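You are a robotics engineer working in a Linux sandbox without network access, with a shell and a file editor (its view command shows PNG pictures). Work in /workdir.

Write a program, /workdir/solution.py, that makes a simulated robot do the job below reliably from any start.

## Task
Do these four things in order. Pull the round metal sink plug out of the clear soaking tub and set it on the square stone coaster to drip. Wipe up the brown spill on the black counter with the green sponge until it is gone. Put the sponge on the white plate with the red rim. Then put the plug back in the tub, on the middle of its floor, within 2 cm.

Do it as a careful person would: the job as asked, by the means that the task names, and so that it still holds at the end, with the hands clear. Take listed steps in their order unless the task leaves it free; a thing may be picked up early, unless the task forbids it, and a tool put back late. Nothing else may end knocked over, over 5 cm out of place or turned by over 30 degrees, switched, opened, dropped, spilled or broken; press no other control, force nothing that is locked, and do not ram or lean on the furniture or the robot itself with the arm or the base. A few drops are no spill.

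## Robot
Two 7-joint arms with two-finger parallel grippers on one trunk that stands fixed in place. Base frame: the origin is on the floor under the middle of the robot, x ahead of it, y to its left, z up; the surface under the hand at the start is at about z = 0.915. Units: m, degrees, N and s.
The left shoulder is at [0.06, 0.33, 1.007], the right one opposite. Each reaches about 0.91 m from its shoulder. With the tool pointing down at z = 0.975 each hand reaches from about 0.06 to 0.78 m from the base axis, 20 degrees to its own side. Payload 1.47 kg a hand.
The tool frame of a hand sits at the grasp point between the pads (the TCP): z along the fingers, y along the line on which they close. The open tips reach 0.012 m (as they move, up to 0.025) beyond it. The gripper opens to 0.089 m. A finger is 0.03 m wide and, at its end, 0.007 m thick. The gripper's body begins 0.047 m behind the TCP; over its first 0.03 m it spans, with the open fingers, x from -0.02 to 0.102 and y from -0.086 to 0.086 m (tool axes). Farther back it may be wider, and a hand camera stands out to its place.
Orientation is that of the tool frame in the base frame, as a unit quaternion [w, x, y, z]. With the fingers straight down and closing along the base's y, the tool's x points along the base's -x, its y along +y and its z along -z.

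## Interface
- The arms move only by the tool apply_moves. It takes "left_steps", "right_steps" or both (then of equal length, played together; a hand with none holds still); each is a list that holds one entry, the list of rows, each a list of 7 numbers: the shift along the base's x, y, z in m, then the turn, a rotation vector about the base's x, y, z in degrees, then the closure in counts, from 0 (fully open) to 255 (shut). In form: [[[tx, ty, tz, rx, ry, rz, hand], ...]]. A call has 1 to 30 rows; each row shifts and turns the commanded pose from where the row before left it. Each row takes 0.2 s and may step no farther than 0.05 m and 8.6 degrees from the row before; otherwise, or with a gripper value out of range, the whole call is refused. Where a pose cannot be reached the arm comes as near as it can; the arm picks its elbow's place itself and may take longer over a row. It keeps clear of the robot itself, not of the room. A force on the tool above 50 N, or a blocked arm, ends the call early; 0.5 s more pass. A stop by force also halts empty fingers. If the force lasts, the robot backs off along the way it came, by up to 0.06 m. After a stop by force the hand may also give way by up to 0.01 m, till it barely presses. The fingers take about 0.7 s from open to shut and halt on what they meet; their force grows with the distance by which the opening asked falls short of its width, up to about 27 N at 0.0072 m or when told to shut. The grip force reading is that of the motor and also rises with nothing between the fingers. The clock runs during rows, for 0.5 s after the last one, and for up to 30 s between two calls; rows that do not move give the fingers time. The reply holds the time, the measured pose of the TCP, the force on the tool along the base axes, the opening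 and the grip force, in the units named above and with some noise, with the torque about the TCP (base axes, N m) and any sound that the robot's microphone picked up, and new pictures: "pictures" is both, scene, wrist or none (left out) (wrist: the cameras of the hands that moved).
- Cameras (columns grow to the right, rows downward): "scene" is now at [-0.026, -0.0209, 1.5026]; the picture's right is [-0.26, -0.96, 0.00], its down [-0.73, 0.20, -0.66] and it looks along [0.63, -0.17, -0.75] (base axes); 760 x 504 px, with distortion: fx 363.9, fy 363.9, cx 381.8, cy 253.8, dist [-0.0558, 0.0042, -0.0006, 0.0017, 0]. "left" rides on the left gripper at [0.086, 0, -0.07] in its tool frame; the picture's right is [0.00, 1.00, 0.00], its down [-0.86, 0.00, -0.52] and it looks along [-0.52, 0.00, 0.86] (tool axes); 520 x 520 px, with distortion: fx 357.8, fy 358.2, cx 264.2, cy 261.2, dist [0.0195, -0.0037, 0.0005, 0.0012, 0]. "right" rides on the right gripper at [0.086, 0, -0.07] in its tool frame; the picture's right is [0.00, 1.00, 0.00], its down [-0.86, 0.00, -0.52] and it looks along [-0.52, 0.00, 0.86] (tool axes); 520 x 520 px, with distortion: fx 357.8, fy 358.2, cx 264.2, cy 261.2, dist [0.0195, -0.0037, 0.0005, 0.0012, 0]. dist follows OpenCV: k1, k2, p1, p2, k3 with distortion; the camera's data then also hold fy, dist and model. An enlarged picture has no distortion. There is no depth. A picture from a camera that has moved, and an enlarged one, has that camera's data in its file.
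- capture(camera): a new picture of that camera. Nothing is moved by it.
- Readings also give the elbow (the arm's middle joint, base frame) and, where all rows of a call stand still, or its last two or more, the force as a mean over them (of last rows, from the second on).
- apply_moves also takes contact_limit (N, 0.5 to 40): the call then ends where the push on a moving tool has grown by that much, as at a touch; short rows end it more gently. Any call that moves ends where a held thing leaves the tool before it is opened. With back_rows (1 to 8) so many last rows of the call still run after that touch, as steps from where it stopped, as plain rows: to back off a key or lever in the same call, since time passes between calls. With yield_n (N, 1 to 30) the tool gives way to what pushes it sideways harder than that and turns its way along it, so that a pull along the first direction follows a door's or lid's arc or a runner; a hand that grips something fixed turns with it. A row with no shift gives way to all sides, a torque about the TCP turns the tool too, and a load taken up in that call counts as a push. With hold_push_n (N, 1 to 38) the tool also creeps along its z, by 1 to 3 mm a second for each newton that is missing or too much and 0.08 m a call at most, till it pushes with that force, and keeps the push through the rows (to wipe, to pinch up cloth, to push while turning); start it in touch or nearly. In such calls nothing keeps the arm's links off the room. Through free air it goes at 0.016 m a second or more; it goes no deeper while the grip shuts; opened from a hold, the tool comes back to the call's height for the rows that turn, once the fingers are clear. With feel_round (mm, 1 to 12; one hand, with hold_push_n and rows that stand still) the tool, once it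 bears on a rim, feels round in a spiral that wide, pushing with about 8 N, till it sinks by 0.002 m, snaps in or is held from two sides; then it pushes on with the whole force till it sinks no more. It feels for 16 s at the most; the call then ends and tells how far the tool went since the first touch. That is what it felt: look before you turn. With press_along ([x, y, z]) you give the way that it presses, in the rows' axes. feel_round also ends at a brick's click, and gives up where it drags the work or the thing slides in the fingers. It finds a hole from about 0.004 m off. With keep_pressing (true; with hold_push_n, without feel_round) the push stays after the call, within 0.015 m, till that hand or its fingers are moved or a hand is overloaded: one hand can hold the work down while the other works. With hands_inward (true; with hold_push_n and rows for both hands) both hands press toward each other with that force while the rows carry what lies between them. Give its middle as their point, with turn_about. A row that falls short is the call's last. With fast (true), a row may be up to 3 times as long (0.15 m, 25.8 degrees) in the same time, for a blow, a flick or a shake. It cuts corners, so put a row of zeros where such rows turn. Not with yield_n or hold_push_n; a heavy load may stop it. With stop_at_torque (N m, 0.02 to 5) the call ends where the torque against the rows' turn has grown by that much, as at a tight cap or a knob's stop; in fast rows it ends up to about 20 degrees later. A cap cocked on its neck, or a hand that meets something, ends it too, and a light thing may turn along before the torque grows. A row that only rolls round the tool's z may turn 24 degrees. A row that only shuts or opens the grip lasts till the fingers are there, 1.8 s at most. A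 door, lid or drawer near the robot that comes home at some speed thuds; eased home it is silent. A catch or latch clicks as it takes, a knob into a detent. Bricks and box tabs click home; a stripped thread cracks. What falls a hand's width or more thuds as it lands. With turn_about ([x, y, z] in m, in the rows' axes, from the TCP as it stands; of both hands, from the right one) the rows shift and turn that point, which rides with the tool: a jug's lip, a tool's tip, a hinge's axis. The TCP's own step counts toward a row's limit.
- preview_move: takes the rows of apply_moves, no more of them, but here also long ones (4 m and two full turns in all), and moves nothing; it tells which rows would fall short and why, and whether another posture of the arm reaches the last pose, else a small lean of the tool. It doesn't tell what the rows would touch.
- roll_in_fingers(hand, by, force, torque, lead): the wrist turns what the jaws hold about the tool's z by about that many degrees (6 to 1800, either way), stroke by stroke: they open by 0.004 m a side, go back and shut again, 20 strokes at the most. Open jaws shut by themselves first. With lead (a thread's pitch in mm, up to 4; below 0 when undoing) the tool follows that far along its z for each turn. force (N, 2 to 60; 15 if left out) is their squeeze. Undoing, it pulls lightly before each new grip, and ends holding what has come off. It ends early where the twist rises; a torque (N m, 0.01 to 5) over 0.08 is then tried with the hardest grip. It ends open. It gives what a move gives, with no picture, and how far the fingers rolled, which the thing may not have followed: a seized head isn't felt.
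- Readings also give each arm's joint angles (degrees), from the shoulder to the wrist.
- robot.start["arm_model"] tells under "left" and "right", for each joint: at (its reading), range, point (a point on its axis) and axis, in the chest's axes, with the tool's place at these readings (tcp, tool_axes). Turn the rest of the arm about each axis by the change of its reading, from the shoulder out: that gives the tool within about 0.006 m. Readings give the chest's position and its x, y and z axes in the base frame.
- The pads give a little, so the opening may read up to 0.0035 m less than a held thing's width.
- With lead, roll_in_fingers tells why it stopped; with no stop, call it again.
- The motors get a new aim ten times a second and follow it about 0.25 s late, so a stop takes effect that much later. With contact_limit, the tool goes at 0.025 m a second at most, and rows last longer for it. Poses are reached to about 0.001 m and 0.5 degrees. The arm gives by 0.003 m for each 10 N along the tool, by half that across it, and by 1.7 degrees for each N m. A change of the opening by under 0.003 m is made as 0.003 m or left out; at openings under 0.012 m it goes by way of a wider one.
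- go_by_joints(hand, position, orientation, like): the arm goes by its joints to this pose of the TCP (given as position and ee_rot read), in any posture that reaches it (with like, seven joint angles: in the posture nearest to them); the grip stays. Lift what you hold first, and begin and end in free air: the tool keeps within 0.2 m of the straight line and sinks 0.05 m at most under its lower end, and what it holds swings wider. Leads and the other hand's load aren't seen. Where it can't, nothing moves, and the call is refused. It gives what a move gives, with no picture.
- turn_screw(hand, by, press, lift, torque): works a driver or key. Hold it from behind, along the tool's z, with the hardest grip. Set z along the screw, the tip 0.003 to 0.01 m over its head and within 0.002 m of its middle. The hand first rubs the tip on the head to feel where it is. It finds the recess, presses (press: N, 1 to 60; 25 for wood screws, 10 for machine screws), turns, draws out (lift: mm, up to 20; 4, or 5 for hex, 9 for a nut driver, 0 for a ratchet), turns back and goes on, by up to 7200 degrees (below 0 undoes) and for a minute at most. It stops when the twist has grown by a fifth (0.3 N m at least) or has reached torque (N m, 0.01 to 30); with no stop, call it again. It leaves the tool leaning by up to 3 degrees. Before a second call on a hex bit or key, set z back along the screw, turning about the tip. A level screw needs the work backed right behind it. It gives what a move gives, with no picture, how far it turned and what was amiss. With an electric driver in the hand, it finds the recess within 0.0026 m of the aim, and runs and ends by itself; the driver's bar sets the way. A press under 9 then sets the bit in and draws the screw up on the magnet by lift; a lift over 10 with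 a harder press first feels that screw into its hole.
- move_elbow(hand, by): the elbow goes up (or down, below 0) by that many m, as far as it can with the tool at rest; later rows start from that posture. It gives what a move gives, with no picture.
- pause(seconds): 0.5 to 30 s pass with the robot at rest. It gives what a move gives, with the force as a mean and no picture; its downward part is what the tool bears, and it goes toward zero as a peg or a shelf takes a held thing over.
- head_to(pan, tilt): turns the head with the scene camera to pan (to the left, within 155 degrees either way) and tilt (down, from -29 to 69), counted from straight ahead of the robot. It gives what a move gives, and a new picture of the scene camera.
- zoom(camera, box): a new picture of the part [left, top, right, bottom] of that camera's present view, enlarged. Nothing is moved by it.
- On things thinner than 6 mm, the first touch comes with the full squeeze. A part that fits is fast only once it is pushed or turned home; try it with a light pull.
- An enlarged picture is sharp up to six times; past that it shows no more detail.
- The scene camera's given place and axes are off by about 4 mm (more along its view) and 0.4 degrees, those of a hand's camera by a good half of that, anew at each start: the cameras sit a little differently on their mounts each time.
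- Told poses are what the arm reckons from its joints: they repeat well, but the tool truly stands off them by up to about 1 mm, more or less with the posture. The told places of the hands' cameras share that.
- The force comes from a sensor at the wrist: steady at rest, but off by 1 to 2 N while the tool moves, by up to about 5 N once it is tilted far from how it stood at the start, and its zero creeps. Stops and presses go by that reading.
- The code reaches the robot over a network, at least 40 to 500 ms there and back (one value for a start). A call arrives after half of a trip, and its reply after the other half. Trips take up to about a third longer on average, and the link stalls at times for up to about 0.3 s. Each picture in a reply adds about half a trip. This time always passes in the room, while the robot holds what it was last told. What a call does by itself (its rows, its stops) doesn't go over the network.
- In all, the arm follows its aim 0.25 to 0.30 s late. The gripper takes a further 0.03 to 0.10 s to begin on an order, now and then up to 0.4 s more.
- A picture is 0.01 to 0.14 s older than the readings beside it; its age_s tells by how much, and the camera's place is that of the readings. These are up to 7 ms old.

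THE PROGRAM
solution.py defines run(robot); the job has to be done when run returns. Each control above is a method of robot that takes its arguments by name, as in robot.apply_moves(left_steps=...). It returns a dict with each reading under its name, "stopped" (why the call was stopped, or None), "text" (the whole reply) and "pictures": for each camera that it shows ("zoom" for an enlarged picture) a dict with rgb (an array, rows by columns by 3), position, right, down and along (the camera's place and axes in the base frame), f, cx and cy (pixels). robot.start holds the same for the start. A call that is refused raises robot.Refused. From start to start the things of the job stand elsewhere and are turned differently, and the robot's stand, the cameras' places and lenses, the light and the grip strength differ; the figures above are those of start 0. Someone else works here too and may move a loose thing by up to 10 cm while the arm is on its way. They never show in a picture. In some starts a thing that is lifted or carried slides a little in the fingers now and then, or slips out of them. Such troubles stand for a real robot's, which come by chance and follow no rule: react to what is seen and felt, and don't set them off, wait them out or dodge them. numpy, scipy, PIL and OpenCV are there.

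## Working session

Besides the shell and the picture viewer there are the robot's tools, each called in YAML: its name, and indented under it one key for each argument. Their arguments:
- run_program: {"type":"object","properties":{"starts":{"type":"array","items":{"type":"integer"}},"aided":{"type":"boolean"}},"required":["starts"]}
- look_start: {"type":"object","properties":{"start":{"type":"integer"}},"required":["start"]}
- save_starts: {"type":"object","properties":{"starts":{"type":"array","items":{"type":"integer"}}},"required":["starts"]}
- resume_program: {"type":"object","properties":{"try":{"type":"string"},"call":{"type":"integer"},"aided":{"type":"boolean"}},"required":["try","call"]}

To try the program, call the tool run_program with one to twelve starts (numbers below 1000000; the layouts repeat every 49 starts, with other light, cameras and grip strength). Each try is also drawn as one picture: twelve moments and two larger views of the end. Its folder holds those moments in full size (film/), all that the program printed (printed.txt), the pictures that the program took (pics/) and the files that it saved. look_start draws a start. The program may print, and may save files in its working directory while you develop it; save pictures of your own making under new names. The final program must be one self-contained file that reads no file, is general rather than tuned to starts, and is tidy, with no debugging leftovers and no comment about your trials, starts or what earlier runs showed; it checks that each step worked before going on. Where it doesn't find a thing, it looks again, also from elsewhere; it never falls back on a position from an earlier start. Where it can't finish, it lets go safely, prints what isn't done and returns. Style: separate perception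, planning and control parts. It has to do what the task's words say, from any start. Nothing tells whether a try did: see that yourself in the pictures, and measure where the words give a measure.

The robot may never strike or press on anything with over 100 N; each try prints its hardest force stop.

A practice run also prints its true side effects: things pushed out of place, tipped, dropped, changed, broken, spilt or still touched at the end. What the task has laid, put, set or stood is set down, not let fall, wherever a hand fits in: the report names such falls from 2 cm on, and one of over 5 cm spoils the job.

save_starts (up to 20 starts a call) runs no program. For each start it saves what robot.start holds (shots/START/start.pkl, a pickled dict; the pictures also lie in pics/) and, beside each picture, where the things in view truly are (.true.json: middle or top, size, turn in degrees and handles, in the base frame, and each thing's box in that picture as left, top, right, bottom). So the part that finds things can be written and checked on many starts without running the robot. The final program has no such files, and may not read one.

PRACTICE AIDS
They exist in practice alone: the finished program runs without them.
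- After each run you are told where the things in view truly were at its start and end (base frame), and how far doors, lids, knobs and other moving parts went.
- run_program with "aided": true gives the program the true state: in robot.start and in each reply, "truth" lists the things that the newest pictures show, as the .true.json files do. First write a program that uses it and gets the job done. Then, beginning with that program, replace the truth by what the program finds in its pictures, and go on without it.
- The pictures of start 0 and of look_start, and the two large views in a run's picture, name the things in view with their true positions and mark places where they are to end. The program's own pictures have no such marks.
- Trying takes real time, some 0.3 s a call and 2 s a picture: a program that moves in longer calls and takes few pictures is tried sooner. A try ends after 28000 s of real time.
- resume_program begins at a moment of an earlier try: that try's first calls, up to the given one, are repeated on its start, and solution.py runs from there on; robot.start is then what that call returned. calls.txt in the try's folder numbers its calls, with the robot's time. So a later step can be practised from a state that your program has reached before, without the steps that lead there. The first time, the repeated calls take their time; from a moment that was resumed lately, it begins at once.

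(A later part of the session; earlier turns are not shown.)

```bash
    return Pose(np.array([*(xy - 0.04 * unit(facing)), COUNTER_Z + height]), facing, 24.0 * unit(facing))


class Job:
    def __init__(self, robot):
        self.robot = robot
        self.arms = Arms(robot)
        self.cameras = Cameras(robot, self.arms)
        self.things = {}
        self.load = None
        self.terrain = None
        self.spill = None

    # ---- Finding things ----

    def others(self, *names):
        return [thing for name, thing in self.things.items() if name not in names]

    def spot(self, view, name, near=None, within=0.13):
        """Looks for a thing in a view, at the height of what it stands on."""
        movable = name in ("plug", "sponge")
        foot = support_z(self.others(name), near) if movable and near is not None else COUNTER_Z
        thing = find(view, name, near, within, foot)
        if thing and movable and support_z(self.others(name), thing.xy) != foot:
            thing = find(view, name, thing.xy, 0.015, support_z(self.others(name), thing.xy))
        return thing

    def look(self, hand, name, along_with=None):
        """Finds a thing near its last place with the hand's camera; returns how far off that was."""
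        last = self.things[name]
        half = max(MODELS[name].radius, 0.085)
        for take in (lambda: self.cameras.close_up(hand, last.xy, half, self.load),
                     lambda: self.cameras.whole(hand, self.load)):
            view = take()
            if along_with:
                other = self.spot(view, along_with, self.things[along_with].xy)
                self.things[along_with] = other or self.things[along_with]
            thing = self.spot(view, name, last.xy)
            if thing:
                self.things[name] = thing
                return distance(thing.xy, last.xy)
        raise Lost(name)

    def search_views(self):
        """Views of the counter: the head's first, then others from the free hands."""
        for hand in SHOULDER:
            if not (self.load and self.load.hand == hand):
                self.arms.park(hand)
        yield self.cameras.whole("scene", self.load)
        for hand, side in (("left", 1), ("right", -1)):
            if not self.load or (self.load.hand != hand and side * self.arms.pose(self.load.hand).position[1] < 0):
                for x, y in ((0.56, 0.10), (0.38, 0.10), (0.40, 0.32), (0.62, 0.30)):
                    self.arms.travel(hand, vantage(hand, np.array([x, side * y]), 0.30))
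                    yield self.cameras.whole(hand, self.load)
                self.arms.park(hand)

    def search(self, name):
        """Looks over the whole counter for a thing."""
        for view in self.search_views():
            thing = self.spot(view, name)
            if thing:
                self.things[name] = thing
                return
        raise Stuck(f"the {name} is nowhere to be seen")

    def survey(self):
        self.arms.park_both()
        self.cameras.turn_head(0.0, 52.0)
        overview = View(self.cameras.pictures["scene"], self.cameras.blockers("scene", None))
        for name in ("plate", "coaster", "sponge", "tub"):
            self.things[name] = self.spot(overview, name)
            if self.things[name] is None:
                del self.things[name]
                self.search(name)
        tub = self.things["tub"]
        closer = self.cameras.close_up("scene", tub.xy, 0.13)
        self.things["tub"] = tub = self.spot(closer, "tub", tub.xy, 0.04) or tub
        self.things["plug"] = self.spot(closer, "plug", tub.xy, 0.05) or Thing("plug", tub.xy, 0.0, COUNTER_Z, 0.0)
        self.search_spill(overview)
        self.terrain = map_terrain(overview, self.others(), self.spill)

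    def search_spill(self, overview):
        chart = Chart(WORK_LOW, WORK_HIGH, 0.003)
        self.spill = find_spill(overview, chart, self.others())
        if self.spill is None:
            found = (find_spill(view, chart, self.others()) for view in self.search_views())
            self.spill = next((spill for spill in found if spill is not None), None)
        if self.spill is None:
            raise Stuck("the spill is nowhere to be seen")

    # ---- Taking, carrying and setting down ----

    def use(self, hand):
        self.arms.park("right" if hand == "left" else "left")

    def close_in(self, hand, name, grasp_for):
        """Brings the open hand near a thing in two stages, looking again at each; returns the grasp."""
        self.use(hand)
        for back in (0.11, 0.05):
            for _ in range(3):
                self.arms.travel(hand, grasp_for(self.things[name]).backed(back))
                base = self.base_of(name)
                if self.look(hand, name, base if back > 0.1 else None) < 0.025:
                    break
        grasp = grasp_for(self.things[name])
        self.arms.move(hand, [leaned_to_reach(hand, grasp.backed(0.05))], 0.02)
        return grasp

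    def base_of(self, name):
        under = [t.name for t in self.others("plug", "sponge") if t.gap(self.things[name].xy) < 0.02]
        return under[0] if under else None

    def holding(self):
        hand = self.load.hand
        opening = self.arms.read(hand, "gripper_width")
        if self.load.name == "plug":
            return 0.012 < opening < 0.030
        return self.arms.read(hand, "finger_force") > 2.5

    def check_load(self):
        """Notes a load that has left the fingers as lying under the hand."""
        if self.load and not self.holding():
            load, self.load = self.load, None
            pose = self.arms.pose(load.hand)
            xy = load.place(pose)[0]
            self.things[load.name] = Thing(load.name, xy, pose.facing, support_z(self.others(), xy), 0.0)
            raise Setback(f"the {load.name} is not in the fingers")

    def take(self, hand, name, grasp, opening):
        short = self.arms.feel(hand, grasp, 4.0)
        if short > 0.012:
            raise Setback(f"the fingers met something above the {name}")
        if self.arms.readings["stopped"]:
            self.arms.move(hand, [self.arms.pose(hand).backed(0.002)])
        self.arms.grip(hand, opening)
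        self.load = Load.taken(hand, self.things.pop(name), self.arms.pose(hand))
        self.check_load()

    def take_plug(self, goal):
        z = COUNTER_Z + 0.042
        hand = min(SHOULDER, key=lambda hand: strain(hand, [self.things["plug"].xy, goal], z))
        self.arms.aim_fingers(hand, PLUG_OPENING)

        def grasp_for(plug):
            return plug_grasp(hand, plug, max(lean_needed(hand, xy, z + 0.01) for xy in (plug.xy, goal)))

        self.take(hand, "plug", self.close_in(hand, "plug", grasp_for), 0.0)

    def take_sponge(self, goal, slack):
        """Takes the sponge with plumb fingers, in a hand that gets to the goal with at most `slack` of lean.

        Where no hand can do both, the sponge is first set down at a place between.
        """
        z = COUNTER_Z + 0.034
        for _ in range(3):
            xy = self.things["sponge"].xy
            able = [hand for hand in SHOULDER if lean_needed(hand, goal, z + 0.01) <= slack]
            carrier = min(able or SHOULDER, key=lambda hand: strain(hand, [xy, goal], z))
            hand = carrier if lean_needed(carrier, xy, z) < 4 else min(SHOULDER, key=lambda h: strain(h, [xy], z))
            self.arms.aim_fingers(hand, FULL_OPENING)
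            grasp = self.close_in(hand, "sponge", lambda sponge: sponge_grasp(hand, sponge))
            self.take(hand, "sponge", grasp, SPONGE_GRIP)
            if hand == carrier and np.linalg.norm(grasp.lean) < 4.5:
                return
            self.set_aside({hand, carrier})
        raise Setback("the sponge could not be brought within easy reach")

    def set_aside(self, hands):
        pose = self.arms.pose(self.load.hand)
        spot = free_spot(self.terrain, self.others(), self.spill, self.load.place(pose)[0], hands)
        if spot is None:
            raise Stuck("there is no free place on the counter")
        turn = outward(self.load.hand, spot) - outward(self.load.hand, pose.position)
        self.carry(spot, pose.facing + turn)
        self.set_down(spot, COUNTER_Z)

    def carry(self, goal, facing):
        """Takes the load over the goal, as low as is safe."""
        load = self.load
        here = self.arms.pose(load.hand)
        start, lowest = load.place(here)
        route = plan_route(self.terrain, self.others(), load.radius, start, goal)
        route = np.vstack([route[:-1:4], route[-1:]])
        facings = np.linspace(here.facing, facing, len(route))
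        poses = [load.pose_at(point[:2], point[2], turn) for point, turn in zip(route, facings)]
        try:
            if route[0, 2] > lowest + 0.003:
                self.arms.move(load.hand, poses[:1], 0.015)
                self.check_load()
            self.arms.move(load.hand, poses[1:], 0.025)
        finally:
            self.check_load()

    def set_down(self, xy, z):
        """Lowers the load till it rests at height z, lets go and backs off."""
        load, hand = self.load, self.load.hand
        facing = self.arms.pose(hand).facing
        self.arms.feel(hand, load.pose_at(xy, z - 0.012, facing), 3.0)
        self.check_load()
        pose = self.arms.pose(hand)
        if load.place(pose)[1] > z + 0.016:
            raise Setback(f"the {load.name} met something on its way down")
        self.release()

    def release(self):
        load, self.load = self.load, None
        pose = self.arms.pose(load.hand)
        xy = load.place(pose)[0]
        self.things[load.name] = Thing(load.name, xy, pose.facing, support_z(self.others(), xy), 0.0)
        self.arms.grip(load.hand, PLUG_OPENING if load.name == "plug" else FULL_OPENING)
        self.arms.move(load.hand, [leaned_to_reach(load.hand, pose.backed(0.11))], 0.02)

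    def deliver(self, base):
        """Sets the load on the middle of the coaster, plate or tub; returns how far off it ends."""
        name, hand = self.load.name, self.load.hand
        for _ in range(4):
            goal = self.things[base].xy
            self.carry(goal, outward(hand, goal))
            if self.look(hand, base) < 0.02:
                break
        goal = self.things[base].xy
        self.carry(goal, self.arms.pose(hand).facing)
        self.set_down(goal, support_z(self.others(), goal))
        self.look(hand, name, base)
        return distance(self.things[name].xy, self.things[base].xy)

    def persist(self, attempt):
        """Repeats an attempt till it reports success, searching for whatever gets lost."""
        for _ in range(ATTEMPTS):
            try:
                if attempt():
                    return
            except Lost as lost:
                print(f"Looking again: {lost}.")
                self.search(lost.name)
            except Setback as setback:
                print(f"Trying again: {setback}.")
        raise Stuck("too many attempts failed")

    # ---- The four steps ----

    def put_plug(self, base, tolerance):
        def attempt():
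            if not self.load:
                self.take_plug(self.things[base].xy)
            return self.deliver(base) < tolerance

        self.persist(attempt)

    def put_sponge(self):
        def attempt():
            goal = self.things["plate"].xy
            if self.load and lean_needed(self.load.hand, goal, COUNTER_Z + 0.044) > 21:
                self.set_aside(set(SHOULDER))
            if not self.load:
                self.take_sponge(goal, 21)
            return self.deliver("plate") < 0.03

        self.persist(attempt)

    def measure_spill(self):
        """Looks at the spill from straight above; returns the head camera's error at that place."""
        middle = self.spill.mean(axis=0)
        hand = min(SHOULDER, key=lambda hand: strain(hand, [middle], COUNTER_Z + 0.03))
        chart = Chart.around(middle, 0.15, 0.002)
        self.use(hand)
        self.arms.aim_fingers(hand, FULL_OPENING)
        self.arms.travel(hand, vantage(hand, middle, 0.18))
        spill = find_spill(self.cameras.whole(hand), chart, self.others())
        if spill is None:
            return np.zeros(2)
        self.spill = spill
        return spill.mean(axis=0) - middle

    def wipe_spill(self):
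        for hand in SHOULDER:
            self.arms.park(hand)
        middle = self.spill.mean(axis=0)
        first = self.cameras.close_up("scene", middle, 0.16)
        shift = self.measure_spill()
        first = View({**first.camera, "position": first.position + [*shift, 0.0]})
        mess = Mess(self.spill, first)

        def attempt():
            if not self.load:
                self.take_sponge(middle, 0.0)
            while mess.rounds < WIPE_ROUNDS:
                self.wipe_once(mess)
                hand = self.load.hand
                aside = middle + 0.19 * unit(90 if hand == "left" else -90) - [0.03, 0.0]
                self.carry(aside, self.arms.pose(hand).facing)
                mess.inspect(self.cameras.close_up("scene", middle, 0.16, self.load, shift), self.others())
                if mess.gone():
                    break
            return True

        self.persist(attempt)
        if mess.puddles.any():
            print("Not done: some of the spill could not be wiped up.")

    def wipe_once(self, mess):
        load, hand, chart = self.load, self.load.hand, mess.chart
        ground = self.terrain.chart.index(chart.xy)
        low = self.terrain.inside[ground] < 0.005
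        tall = self.terrain.clutter[ground]
        for thing in self.others():
            if MODELS[thing.name].height > 0.04:
                tall = tall | (thing.gap(chart.xy) < 0.008)
            else:
                low = low | (thing.gap(chart.xy) < 0.003)
        mess.dirt[chart.gap_to(low | tall) < 0.006] = 0.0
        ahead = outward(hand, mess.middle)
        facing = self.arms.pose(hand).facing
        facings = sorted(ahead + np.arange(-90, 90, 10), key=lambda turn: abs(turn - facing))
        wipe = plan_wipe(chart, mess.dirt, low, tall, facings)
        if wipe is None:
            raise Stuck("there is no room to wipe")
        self.carry(wipe.path[0], wipe.facing)
        self.arms.feel(hand, load.pose_at(wipe.path[0], COUNTER_Z - 0.01, wipe.facing), 3.0)
        self.check_load()
        poses = [load.pose_at(xy, COUNTER_Z, wipe.facing) for xy in resampled(wipe.path, 0.012)[1:]]
        stopped = self.arms.rub(hand, poses, WIPE_FORCE)
        self.check_load()
        if stopped:
            raise Setback(f"the wiping was stopped: {stopped}")
        mess.wiped(wipe)

    # ---- The whole ----

    def let_go(self):
        """Sets down what is held, as gently as can be, and takes the hands away."""
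        try:
            if self.load:
                self.set_aside({self.load.hand})
        except (Setback, Stuck, self.robot.Refused):
            if self.load:
                pose = self.arms.pose(self.load.hand)
                self.arms.feel(self.load.hand, pose.raised(COUNTER_Z + 0.02 - pose.position[2]), 3.0)
                self.release()
        for hand in SHOULDER:
            self.arms.park(hand)

    def work(self):
        steps = [("finding the things", self.survey),
                 ("setting the plug on the coaster", lambda: self.put_plug("coaster", 0.014)),
                 ("wiping up the spill", self.wipe_spill),
                 ("putting the sponge on the plate", self.put_sponge),
                 ("putting the plug back in the tub", lambda: self.put_plug("tub", 0.010))]
        for number, (title, step) in enumerate(steps):
            try:
                step()
                print(f"Done: {title}.")
            except (Setback, Stuck, self.robot.Refused) as trouble:
                print(f"Not done: {', '.join(title for title, _ in steps[number:])} ({trouble}).")
                break
        try:
            self.let_go()
        except (Setback, self.robot.Refused) as trouble:
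            print(f"The hands could not be parked: {trouble}.")


def run(robot):
    Job(robot).work()
E
cat >> p1_perc.py <<'E'
class Mess:
    """What may be left of the spill: `dirt` falls where the sponge rubs and rises where brown is seen."""

    def __init__(self, spill, view):
        self.middle = spill.mean(axis=0)
        self.chart = Chart.around(self.middle, 0.20, 0.002)
        self.puddles = np.zeros(self.chart.shape, bool)
        self.puddles[self.chart.index(spill)] = True
        self.dirt = self.spread(self.puddles, 0.022)
        self.first = self.last = view.flatten(self.chart, COUNTER_Z)
        self.rounds = 0

    def spread(self, cells, margin):
        """The cells, and less so those that the sponge may push liquid onto."""
        gap = self.chart.gap_to(cells)
        return np.where(gap < 0.004, 1.0, 0.2 * (gap < margin))

    def wiped(self, wipe):
        self.dirt = wipe.left
        self.rounds += 1

    def inspect(self, view, things):
        rgb, seen = view.flatten(self.chart, COUNTER_Z)
        near = np.linalg.norm(self.chart.xy - self.middle, axis=-1) < 0.14
        valid = seen & near & ~covered_by(view, self.chart, things, 0.008)
        self.puddles = ndimage.binary_opening(valid & (brown(rgb) > 0.5), np.ones((2, 2)))
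        smeared = browner(rgb, self.first[0], valid & self.first[1])
        fading = browner(self.last[0], rgb, valid & self.last[1])
        self.dirt = np.max([self.dirt, self.spread(self.puddles, 0.012),
                            0.1 * self.spread(smeared, 0.0), 0.03 * self.spread(fading, 0.0)], axis=0)
        self.last = rgb, seen

    def gone(self):
        return self.dirt.max() < 0.01


E
cd ../dev; cat > wrap.py <<'E'


# ---- development wrapper ----
import pickle as _pk, os as _os, time as _time
_TN = {'plug': 'plug', 'tub': 'soak tub', 'coaster': 'travertine coaster', 'sponge': 'green sponge', 'plate': 'side plate'}
_S = {'truth': {}, 'n': 0, 'clock': 0, 'views': 0}
class _R:
    def __init__(s, r): s._r = r; s.start = r.start; s.Refused = r.Refused; s._note(r.start)
    def _note(s, rep):
        if rep.get('pictures') and 'truth' in rep:
            _S['now'] = {t['name']: t for t in rep['truth']}
            for t in rep['truth']:
                n = t['name']
                if n in _TN.values():
                    o = _S['truth'].get(n); c = t.get('centre') or t.get('top')
                    if o and distance(c, o.get('centre') or o.get('top')) > 0.004 and n not in ('plug', 'green sponge'):
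                        print('   TRUTH moved', n, o.get('centre') or o.get('top'), '->', c)
                    _S['truth'][n] = t
    def __getattr__(s, name):
        f = getattr(s._r, name)
        def g(**k):
            rep = f(**k); _S['n'] += 1; s._note(rep); _S['clock'] = rep.get('clock', _S['clock'])
            if name == 'apply_moves':
                h = 'left' if 'left_steps' in k else 'right'
                st = rep['stopped']
                print('  #%d t%.0f %s n%d %s p%s F%s w%.4f ff%.1f q4 %.0f q7 %.0f el%s %s' % (_S['n'], rep['clock'], h[0], len(k[h + '_steps'][0]), {a: b for a, b in k.items() if 'steps' not in a} or '', rep[h + '_position'], rep[h + '_force'], rep[h + '_gripper_width'], rep[h + '_finger_force'], rep[h + '_joint angles'][3], rep[h + '_joint angles'][6], np.round(rep[h + '_elbow'], 2).tolist(), 'touch' if st and 'as much as was asked' in st else ('STOP ' + st if st else '')))
                for line in rep['text'].split('\n'):
                    if 'sound' in line or 'heard' in line or 'short' in line: print('   NOTE', line)
            return rep
        return g
_vinit = View.__init__
def _vi(self, picture, blockers=()):
    _vinit(self, picture, blockers); _S['views'] += 1; self.id = _S['views']
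    _pk.dump({'pic': {k: v for k, v in picture.items() if k != 'rgb'}, 'png': cv2.imencode('.png', np.asarray(picture['rgb'])[:, :, ::-1])[1], 'blockers': list(blockers), 'truth': dict(_S['truth']), 'now': list(_S.get('now', {})), 'call': _S['n']}, open('view%03d.pkl' % self.id, 'wb'))
View.__init__ = _vi
_find = find
def find(view, name, near=None, within=0.13, foot=COUNTER_Z):
    m = MODELS[name]; MODELS[name] = m._replace(least=-9)
    t = _find(view, name, near, within, foot); MODELS[name] = m
    T = _S['truth'].get(_TN[name]); e = ''
    if T:
        c = T.get('centre') or T.get('top'); e = 'err %s%s' % (np.round((t.xy - c[:2]) * 1000).astype(int).tolist(), '' if _TN[name] in _S.get('now', {}) else ' (old)')
        if T.get('tilt'): e += ' TILT %s' % T['tilt']
    print('   FIND v%d %s near %s foot %.3f -> %s yaw %.0f score %.2f %s %s' % (view.id, name, None if near is None else np.round(near, 3).tolist(), foot, np.round(t.xy, 3).tolist(), t.yaw, t.score, e, '' if t.score >= m.least else 'MISS'))
    return t if t.score >= m.least else None
_insp = Mess.inspect
def _in(self, view, things):
    pre = self.dirt.max(); last = self.last[0]; _insp(self, view, things)
    print('   MESS v%d round %d predicted %.4f puddles %d dirt %.3f cells %d' % (view.id, self.rounds, pre, self.puddles.sum(), self.dirt.max(), (self.dirt > 0.01).sum()))
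    im = self.last[0].copy(); im2 = im.copy(); im2[self.dirt > 0.01] = (0, 0, 255); im2[self.dirt > 0.029] = (0, 255, 0); im2[self.dirt > 0.09] = (255, 255, 0); im2[self.puddles] = (255, 0, 0)
    cv2.imwrite('mess%d.png' % self.rounds, np.hstack([im, im2])[::-1, ::-1, ::-1].astype(np.uint8))
Mess.inspect = _in
_pw = plan_wipe
def plan_wipe(*a):
    t = _time.time(); w = _pw(*a)
    if w: print('   WIPE facing %.0f length %.2f left %.3f  (%.1fs)' % (w.facing, np.linalg.norm(np.diff(w.path, axis=0), axis=1).sum(), w.left.max(), _time.time() - t))
    return w
def run(robot):
    job = Job(_R(robot)); job.work()
    if job.spill is not None and not job.load:
        job.arms.aim_fingers('left', FULL_OPENING)
        job.arms.travel('left', vantage('left', job.spill.mean(axis=0), 0.18)); v = job.cameras.whole('left')
        cv2.imwrite('after.png', v.rgb[:, :, ::-1]); job.arms.park('left')
E
cat > build.sh <<'E'
#!/bin/bash
cd /workdir; cat src/p[0-9]_*.py > dev/prog.py
if [ "$1" = dev ]; then cat dev/prog.py dev/wrap.py > solution.py; fi
if [ "$1" = final ]; then cp dev/prog.py solution.py; fi
E
./build.sh dev; cat > t_terr.py <<'E'
import prog as P, numpy as np, cv2
from vis import load
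from mont import mont
v=P.View(load('../runs/003_start4/pics/004_scene.png'))
th=[P.find(v,n) for n in ('plate','coaster','sponge','tub')]; print(th)
sp=P.find_spill(v,P.Chart(P.WORK_LOW,P.WORK_HIGH,0.003),th); print(sp.mean(0),len(sp))
T=P.map_terrain(v,th,sp); rgb,_=v.flatten(T.chart,0.915)
im=rgb.copy(); im[T.clutter]=(255,0,255); im[T.inside==0]*=0.3
r=P.plan_route(T,[t for t in th if t.name!='sponge'],0.057,np.array([0.44,0.42]),th[0].xy); im[T.chart.index(r[:,:2])]=(0,255,255); print(r[::8].round(3))
cv2.imwrite('m1.png',cv2.resize(im[::-1,::-1,::-1],None,fx=4,fy=4,interpolation=cv2.INTER_NEAREST))
p=P.Pose(np.zeros(3),180.); print(p.axes.round(2))
E
python3 t_terr.py
```

```text
[Thing(name='plate', xy=array([ 0.334, -0.344]), yaw=0.0, foot=0.915, score=0.8636113703250885), Thing(name='coaster', xy=array([0.26  , 0.0365]), yaw=np.float64(6.0), foot=0.915, score=0.8979151304811239), Thing(name='sponge', xy=array([0.7375, 0.235 ]), yaw=np.float64(90.0), foot=0.915, score=0.5917569100856781), Thing(name='tub', xy=array([0.489, 0.021]), yaw=np.float64(90.0), foot=0.915, score=0.47593461722135544)]
[0.47049353 0.23421007] 695
[[ 0.44   0.42   0.939]
 [ 0.422  0.384  0.939]
 [ 0.404  0.349  0.939]
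 [ 0.386  0.313  0.939]
 [ 0.369  0.277  0.939]
 [ 0.365  0.238  0.939]
 [ 0.365  0.198  0.939]
 [ 0.364  0.158  0.939]
 [ 0.353  0.121  0.94 ]
 [ 0.336  0.085  0.94 ]
 [ 0.335  0.045  0.94 ]
 [ 0.335  0.005  0.94 ]
 [ 0.335 -0.035  0.94 ]
 [ 0.324 -0.072  0.94 ]
 [ 0.301 -0.104  0.939]
 [ 0.285 -0.14   0.939]
 [ 0.289 -0.179  0.951]
 [ 0.305 -0.215  0.951]
 [ 0.327 -0.248  0.951]
 [ 0.335 -0.286  0.951]
 [ 0.335 -0.326  0.951]]
[[-1.  0.  0.]
 [ 0.  1.  0.]
 [ 0.  0. -1.]][ WARN:0@5.491] global loadsave.cpp:1063 imwrite_ Unsupported depth image for selected encoder is fallbacked to CV_8U.
```

View /workdir/dev/m1.png

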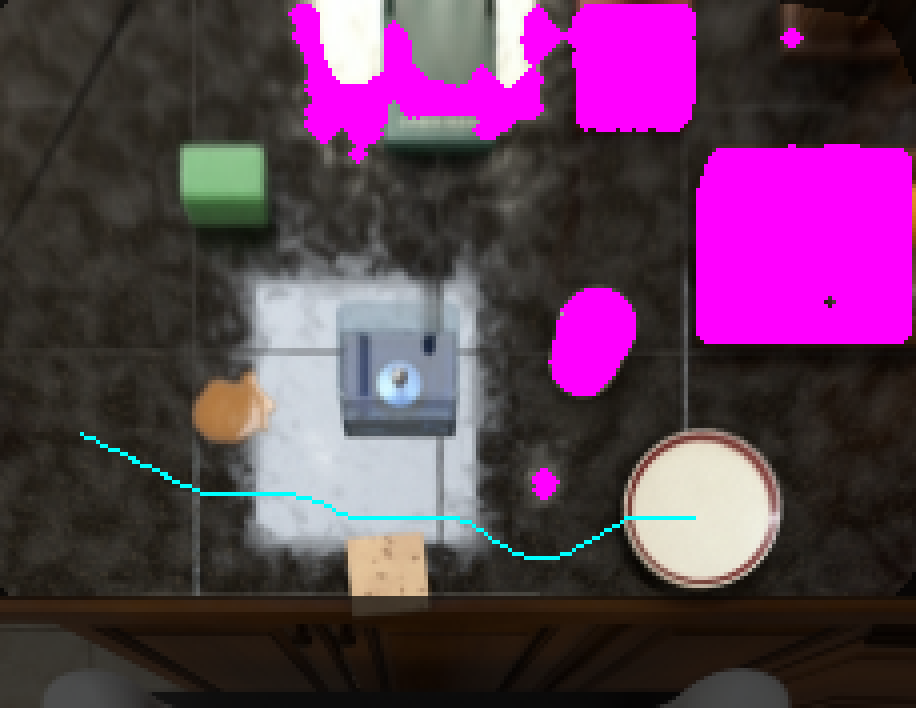

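```bash
cd /workdir; ls; ls dev src runs; wc -l src/*; cat dev/build.sh; cat src/p0_head.py
```

```text
dev
pics
runs
shots
solution.py
src
start0
dev:
build.sh
col.py
kin.py
lib.py
m1.png
m2.png
m3.png
meas.py
meas2.py
mont.py
prog.py
summ.py
t_scene.py
t_terr.py
vis.py
wrap.py

runs:
003_start4
004_start4
005_start4
006_start4

src:
p0_head.py
p1_perc.py
p2_plan.py
p3_ctrl.py
   47 src/p0_head.py
  354 src/p1_perc.py
  256 src/p2_plan.py
  533 src/p3_ctrl.py
 1190 total
#!/bin/bash
cd /workdir; cat src/p[0-9]_*.py > dev/prog.py
if [ "$1" = dev ]; then cat dev/prog.py dev/wrap.py > solution.py; fi
if [ "$1" = final ]; then cp dev/prog.py solution.py; fi
"""Plug onto the coaster, wipe up the spill, sponge onto the plate, plug back into the tub.

Perception: pictures are flattened onto horizontal planes and matched with shape models.
Planning:   hand poses within reach, low carrying routes, wiping strokes that spare the neighbours.
Control:    guarded moves, and the four steps, each checked and repeated where it did not work.
"""
from collections import namedtuple
from dataclasses import dataclass, field, replace

import cv2
import numpy as np
from scipy import ndimage, sparse
from scipy.sparse.csgraph import dijkstra
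from scipy.spatial.transform import Rotation

COUNTER_Z = 0.915
WORK_LOW, WORK_HIGH = (0.10, -0.62), (0.98, 0.52)

# Sizes of the things (m); heights count from the thing's own foot.
PLUG_RADIUS, PLUG_HEIGHT, KNOB_RADIUS, KNOB_HEIGHT = 0.034, 0.027, 0.0105, 0.021
TUB_SIZE, TUB_HEIGHT, TUB_FLOOR = (0.140, 0.110), 0.060, 0.004
COASTER_SIZE, COASTER_HEIGHT = (0.096, 0.096), 0.009
SPONGE_SIZE, SPONGE_HEIGHT = (0.096, 0.060), 0.030
PLATE_RADIUS, PLATE_HEIGHT, PLATE_FLOOR = 0.095, 0.020, 0.006


def unit(degrees):
    return np.array([np.cos(np.radians(degrees)), np.sin(np.radians(degrees))])


def turned(points, degrees):
    c, s = unit(degrees)
    return np.asarray(points, float) @ np.array([[c, s], [-s, c]])


def bearing(vector):
    return np.degrees(np.arctan2(vector[1], vector[0]))


def distance(a, b):
    return float(np.linalg.norm(np.asarray(a)[:2] - np.asarray(b)[:2]))


def ramp(value, zero, one):
    return np.clip((value - zero) / (one - zero), 0.0, 1.0)
```

```bash
cd /workdir; cat src/p1_perc.py
```

```text
# ======================================================================================
# Perception
# ======================================================================================

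class Chart:
    """A raster over the counter: rows run along x, columns along y."""

    def __init__(self, low, high, cell):
        self.low, self.cell = np.array(low, float), cell
        axes = [np.arange(a, b + cell / 2, cell) for a, b in zip(low, high)]
        self.xy = np.stack(np.meshgrid(*axes, indexing="ij"), axis=-1)
        self.shape = self.xy.shape[:2]

    @classmethod
    def around(cls, centre, half, cell):
        half = np.ceil(half / cell) * cell
        return cls(np.asarray(centre) - half, np.asarray(centre) + half, cell)

    def index(self, xy):
        cells = np.round((np.asarray(xy) - self.low) / self.cell).astype(int)
        cells = np.clip(cells, 0, np.array(self.shape) - 1)
        return cells[..., 0], cells[..., 1]

    def gap_to(self, mask):
        """Distance from each cell to the nearest cell of the mask."""
        if not mask.any():
            return np.full(self.shape, np.inf)
        return ndimage.distance_transform_edt(~mask) * self.cell


class View:
    """One picture with its camera; `blockers` are convex point sets that hide what lies behind."""

    def __init__(self, picture, blockers=()):
        self.camera = picture
        self.position = np.asarray(picture["position"], float)
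        self.rgb = np.asarray(picture["rgb"], np.float32)
        self.clear = np.ones(self.rgb.shape[:2], np.float32)
        for points in blockers:
            pixels = project(picture, points, distort=False)
            pixels = np.clip(pixels[np.isfinite(pixels).all(axis=1)], -2e4, 2e4)
            if len(pixels) > 2:
                cv2.fillConvexPoly(self.clear, cv2.convexHull(pixels.astype(np.int32)), 0.0)

    def flatten(self, chart, z):
        """The picture as it falls on the level plane at z, and which cells it shows."""
        points = np.dstack([chart.xy, np.full(chart.shape, z)])
        pixels = np.nan_to_num(project(self.camera, points), nan=-9.0).astype(np.float32)
        middle = points[chart.shape[0] // 2, chart.shape[1] // 2]
        pixels_per_cell = chart.cell * self.camera["f"] / np.linalg.norm(middle - self.position)
        rgb = cv2.GaussianBlur(self.rgb, (0, 0), max(0.5, 0.35 * pixels_per_cell))
        flat = cv2.remap(rgb, pixels, None, cv2.INTER_LINEAR, borderMode=cv2.BORDER_REPLICATE)
        return flat, cv2.remap(self.clear, pixels, None, cv2.INTER_LINEAR) > 0.99


def project(camera, points, distort=True):
    """Pixels of base-frame points; NaN for those behind the camera."""
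    offset = np.asarray(points, float) - np.asarray(camera["position"])
    depth = offset @ np.asarray(camera["along"])
    depth = np.where(depth > 0.005, depth, np.nan)
    x = offset @ np.asarray(camera["right"]) / depth
    y = offset @ np.asarray(camera["down"]) / depth
    if distort and camera.get("dist") is not None:
        k1, k2, p1, p2, k3 = camera["dist"]
        r2 = x * x + y * y
        gain = np.where(r2 < 3.0, 1 + k1 * r2 + k2 * r2 ** 2 + k3 * r2 ** 3, np.nan)
        x, y = (x * gain + 2 * p1 * x * y + p2 * (r2 + 2 * x * x),
                y * gain + 2 * p2 * x * y + p1 * (r2 + 2 * y * y))
    return np.stack([camera["f"] * x + camera["cx"],
                     camera.get("fy", camera["f"]) * y + camera["cy"]], axis=-1)


# ---- Colours: each gives 0..1 for how well a cell fits ----

def warmth(rgb):
    """Saturation toward red, and hue from red (0) to yellow (1)."""
    r, g, b = np.moveaxis(rgb, -1, 0)
    return (r - b) / (r + 1), (g - b) / np.maximum(r - b, 1)


def green(rgb):
    r, g, b = np.moveaxis(rgb, -1, 0)
    return ramp((g - np.maximum(r, b)) / (g + 1), 0.05, 0.14) * ramp(g, 28, 45)


def red(rgb):
    saturation, hue = warmth(rgb)
    return ramp(saturation, 0.15, 0.30) * ramp(hue, 0.36, 0.24) * ramp(rgb[..., 0], 55, 80)


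def white(rgb):
    return ramp(rgb.min(axis=-1), 90, 130) * ramp(warmth(rgb)[0], 0.42, 0.33)


def tan(rgb):
    saturation, hue = warmth(rgb)
    return (ramp(saturation, 0.12, 0.22) * ramp(saturation, 0.60, 0.50)
            * ramp(hue, 0.28, 0.38) * ramp(rgb[..., 0], 100, 140))


def brown(rgb):
    saturation, hue = warmth(rgb)
    return (ramp(saturation, 0.12, 0.24) * ramp(hue, 0.25, 0.35) * ramp(hue, 0.95, 0.80)
            * ramp(rgb[..., 0] - rgb[..., 2], 25, 45))


def blue(rgb):
    r, g, b = np.moveaxis(rgb, -1, 0)
    return ramp((b - r) / (b + 15), 0.02, 0.25) * ramp(b - g, -2, 6)


def edge_field(rgb):
    """Edge direction as a doubled angle, so that dark-on-light and light-on-dark count alike."""
    level = cv2.GaussianBlur(np.log(rgb + 25), (0, 0), 0.8)
    dx, dy = np.gradient(level, axis=(0, 1))
    xx, yy, xy = (dx * dx).sum(-1), (dy * dy).sum(-1), (dx * dy).sum(-1)
    strength = xx + yy + 0.05 ** 2
    return (xx - yy) / strength, 2 * xy / strength


# ---- Shapes, as signed distances (negative inside) ----

def disc(radius):
    return lambda p: np.linalg.norm(p, axis=-1) - radius


def box(size, corner=0.0):
    def signed(p):
        q = np.abs(p) - (np.asarray(size) / 2 - corner)
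        return np.linalg.norm(np.maximum(q, 0), axis=-1) + np.minimum(q.max(axis=-1), 0) - corner
    return signed


Edge = namedtuple("Edge", "weight shape height")
Tint = namedtuple("Tint", "weight shape heights colour inner outer")  # colour within a band of the shape
Model = namedtuple("Model", "outline height radius symmetry least features")

MODELS = {
    "plug": Model(disc(PLUG_RADIUS), PLUG_HEIGHT, 0.04, 0, 0.50, [
        Edge(0.35, disc(PLUG_RADIUS), 0.003),
        Edge(0.30, disc(0.0273), 0.0055),
        Edge(0.35, disc(KNOB_RADIUS), 0.019)]),
    "tub": Model(box(TUB_SIZE, 0.01), TUB_HEIGHT, 0.10, 180, 0.30, [
        Edge(0.35, box((0.138, 0.108), 0.016), 0.059),
        Edge(0.30, box((0.134, 0.104), 0.004), 0.023),
        Edge(0.10, box((0.136, 0.106), 0.004), 0.0),
        Tint(0.25, box((0.134, 0.104)), (0.023,), blue, -0.02, -0.002),
        Tint(-0.25, box((0.134, 0.104)), (0.002, 0.055), blue, 0.006, 0.016)]),
    "coaster": Model(box(COASTER_SIZE), COASTER_HEIGHT, 0.09, 90, 0.50, [
        Edge(0.50, box(COASTER_SIZE), COASTER_HEIGHT),
        Tint(0.50, box(COASTER_SIZE), (COASTER_HEIGHT,), tan, -0.012, -0.002),
        Tint(-0.50, box(COASTER_SIZE), (0.0, COASTER_HEIGHT), tan, 0.003, 0.013)]),
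    "sponge": Model(box(SPONGE_SIZE, 0.005), SPONGE_HEIGHT, 0.08, 180, 0.55, [
        Tint(0.50, box(SPONGE_SIZE, 0.005), (0.006, 0.028), green, -0.05, -0.001),
        Tint(0.50, box(SPONGE_SIZE, 0.005), (0.006, 0.028), green, -0.008, -0.001),
        Tint(-1.0, box(SPONGE_SIZE, 0.005), (0.006, 0.028), green, 0.001, 0.010)]),
    "plate": Model(disc(PLATE_RADIUS), PLATE_HEIGHT, 0.11, 0, 0.50, [
        Edge(0.30, disc(PLATE_RADIUS), 0.019),
        Tint(0.40, disc(0.085), (0.017,), red, -0.003, 0.003),
        Tint(0.30, disc(0.070), (0.012,), white, -0.008, 0.003),
        Tint(-0.40, disc(0.070), (0.012,), red, -0.008, 0.003)]),
}


@dataclass
class Thing:
    name: str
    xy: np.ndarray
    yaw: float       # of the long side
    foot: float      # z of what it stands on
    score: float

    def gap(self, points):
        """Distance of points from its outline, negative inside."""
        return MODELS[self.name].outline(turned(np.asarray(points) - self.xy, -self.yaw))


def feature_layers(view, chart, feature, foot):
    """What a view holds for one feature: its evidence layers, and where they are valid."""
    if isinstance(feature, Edge):
        rgb, seen = view.flatten(chart, foot + feature.height)
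        seen = ndimage.binary_erosion(seen, iterations=2)
        return [layer * seen for layer in edge_field(rgb)], seen
    flats = [view.flatten(chart, foot + height) for height in feature.heights]
    seen = np.all([seen for _, seen in flats], axis=0)
    return [np.min([feature.colour(rgb) for rgb, _ in flats], axis=0) * seen], seen


def feature_kernels(feature, radius, yaw, cell):
    """The kernels to go with a feature's layers, and the feature's own weighting of cells."""
    signed = feature.shape(turned(Chart.around((0, 0), radius, cell).xy, -yaw))
    if isinstance(feature, Tint):
        cover = ramp(signed - feature.inner, -cell / 2, cell / 2) * ramp(feature.outer - signed, -cell / 2, cell / 2)
        cover /= cover.sum()
        return [cover], cover
    cover = ramp(np.abs(signed), cell, 0)
    cover /= cover.sum()
    dx, dy = np.gradient(signed)
    normal = 2 * np.arctan2(dy, dx)
    return [cover * np.cos(normal), cover * np.sin(normal)], cover


def correlate(layer, kernel):
    return cv2.filter2D(layer.astype(np.float32), -1, kernel.astype(np.float32), borderType=cv2.BORDER_CONSTANT)


def best_match(view, name, foot, low, high, cell, yaws):
    model = MODELS[name]
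    chart = Chart(np.asarray(low) - model.radius, np.asarray(high) + model.radius, cell)
    outside = ((chart.xy < low) | (chart.xy > high)).any(axis=-1)
    evidence = [feature_layers(view, chart, feature, foot) for feature in model.features]
    best = None
    for yaw in yaws:
        score = np.zeros(chart.shape)
        for feature, (layers, seen) in zip(model.features, evidence):
            kernels, cover = feature_kernels(feature, model.radius, yaw, cell)
            fit = sum(correlate(layer, kernel) for layer, kernel in zip(layers, kernels))
            score += feature.weight * fit / np.maximum(correlate(seen, cover), 0.55)
        score[outside] = -1
        peak = np.unravel_index(score.argmax(), chart.shape)
        if best is None or score[peak] > best.score:
            best = Thing(name, chart.xy[peak], yaw, foot, float(score[peak]))
    return best


def find(view, name, near=None, within=0.13, foot=COUNTER_Z):
    """The thing as the view shows it, near a place or anywhere on the counter, or None."""
    model = MODELS[name]
    low, high = (WORK_LOW, WORK_HIGH) if near is None else (near - within, near + within)
    cell = 0.0015 if name == "plug" else 0.003
    rough = best_match(view, name, foot, low, high, cell, np.arange(0, max(model.symmetry, 1), 7.5))
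    yaws = rough.yaw + np.arange(-6, 6.1, 1.5) if model.symmetry else [0.0]
    fine = best_match(view, name, foot, rough.xy - 0.008, rough.xy + 0.008, cell / 2, yaws)
    fine.score = max(fine.score, rough.score)
    return fine if fine.score >= model.least else None


def regions(mask):
    labels, count = ndimage.label(mask)
    return [labels == k for k in range(1, count + 1)]


def covered_by(view, chart, things, margin):
    """Cells of the counter that the things stand on or hide from this view."""
    covered = np.zeros(chart.shape, bool)
    for thing in things:
        top = thing.foot + MODELS[thing.name].height
        for z in np.linspace(COUNTER_Z, top, 6):
            share = (z - COUNTER_Z) / (view.position[2] - COUNTER_Z)
            covered |= thing.gap(chart.xy + share * (view.position[:2] - chart.xy)) < margin
    return covered


def find_spill(view, chart, things):
    """Points of the largest brown puddle that lies free on the counter, or None."""
    rgb, seen = view.flatten(chart, COUNTER_Z)
    wet = (brown(rgb) > 0.5) & seen & ~covered_by(view, chart, things, 0.008)
    wet = ndimage.binary_fill_holes(ndimage.binary_closing(wet))
    saturation, hue = warmth(rgb)
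    best, best_fit = None, 0.0
    for region in regions(ndimage.binary_opening(wet, iterations=max(1, round(0.003 / chart.cell)))):
        points = chart.xy[region]
        area = len(points) * chart.cell ** 2
        if not 0.001 < area < 0.02 or np.ptp(points, axis=0).max() > 0.2:
            continue
        gap = chart.gap_to(region)
        around = (gap > 0.008) & (gap < 0.03) & seen & ~covered_by(view, chart, things, 0.008)
        alone = np.mean((rgb[around][:, 0] < 60) | (saturation[around] < 0.2)) if around.any() else 0.0
        fit = (alone ** 2 * ramp(area, 0.0, 0.004) * ramp(abs(np.median(hue[region]) - 0.48), 0.22, 0.08)
               * ramp(np.percentile(saturation[region], 90), 0.1, 0.45) * ramp(np.median(rgb[region][:, 0]), 70, 110))
        if fit > max(best_fit, 0.2):
            best, best_fit = points, fit
    return best


def browner(rgb, other, valid):
    """Cells that are browner in one picture than in another of the same view, exposure aside."""
    rgb, other = (cv2.GaussianBlur(picture, (0, 0), 1.5) for picture in (rgb, other))
    tint = rgb[..., 0] - rgb[..., 2]
    level = other.mean(axis=-1) / 255
    terms = np.dstack([other[..., 0] - other[..., 2], level, level ** 2, level ** 3, np.ones_like(level)])
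    alike = valid
    for _ in range(4):
        excess = tint - terms @ np.linalg.lstsq(terms[alike], tint[alike], rcond=None)[0]
        spread = 1.5 * np.median(np.abs(excess[alike]))
        alike = valid & (np.abs(excess) <= 3 * spread)
    return ndimage.binary_opening(valid & (excess > max(2.0, 5 * spread)))


@dataclass
class Terrain:
    """The counter: how far each cell lies inside its edge, and where unnamed things stand."""
    chart: Chart
    inside: np.ndarray
    clutter: np.ndarray


def map_terrain(view, things, spill):
    chart = Chart(WORK_LOW, WORK_HIGH, 0.005)
    rgb, seen = view.flatten(chart, COUNTER_Z)
    saturation = warmth(rgb)[0]
    level = rgb.max(axis=-1)
    plate = next(thing for thing in things if thing.name == "plate")
    cream = np.median(saturation[plate.gap(chart.xy) < -0.03])
    dark = (level < 85) & (np.ptp(rgb, axis=-1) < 24)
    glare = (saturation < cream - 0.02) & (green(rgb) < 0.5)
    known = covered_by(view, chart, things, 0.012)
    known[chart.index(spill)] = True
    bare = ndimage.binary_opening((dark | glare) & seen, iterations=2)
    bare = max(regions(bare), key=np.sum)
    counter = np.zeros(chart.shape, np.uint8)
    cv2.fillConvexPoly(counter, cv2.convexHull(np.argwhere(bare)[:, ::-1].astype(np.int32)), 1)
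    inside = chart.gap_to(counter == 0)
    clutter = ~(dark | glare | known) & seen & (inside > 0.03)
    clutter = ndimage.binary_opening(ndimage.binary_closing(clutter), iterations=2)
    return Terrain(chart, inside, clutter)


class Mess:
    """What may be left of the spill: `dirt` falls where the sponge rubs and rises where brown is seen."""

    def __init__(self, spill, view):
        self.middle = spill.mean(axis=0)
        self.chart = Chart.around(self.middle, 0.20, 0.002)
        self.puddles = np.zeros(self.chart.shape, bool)
        self.puddles[self.chart.index(spill)] = True
        self.dirt = self.spread(self.puddles, 0.022)
        self.first = self.last = view.flatten(self.chart, COUNTER_Z)
        self.rounds = 0

    def spread(self, cells, margin):
        """The cells, and less so those that the sponge may push liquid onto."""
        gap = self.chart.gap_to(cells)
        return np.where(gap < 0.004, 1.0, 0.2 * (gap < margin))

    def wiped(self, wipe):
        self.dirt = wipe.left
        self.rounds += 1

    def inspect(self, view, things):
        rgb, seen = view.flatten(self.chart, COUNTER_Z)
        near = np.linalg.norm(self.chart.xy - self.middle, axis=-1) < 0.14
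        valid = seen & near & ~covered_by(view, self.chart, things, 0.008)
        self.puddles = ndimage.binary_opening(valid & (brown(rgb) > 0.5), np.ones((2, 2)))
        smeared = browner(rgb, self.first[0], valid & self.first[1])
        fading = browner(self.last[0], rgb, valid & self.last[1])
        self.dirt = np.max([self.dirt, self.spread(self.puddles, 0.012),
                            0.1 * self.spread(smeared, 0.0), 0.03 * self.spread(fading, 0.0)], axis=0)
        self.last = rgb, seen

    def gone(self):
        return self.dirt.max() < 0.01
```

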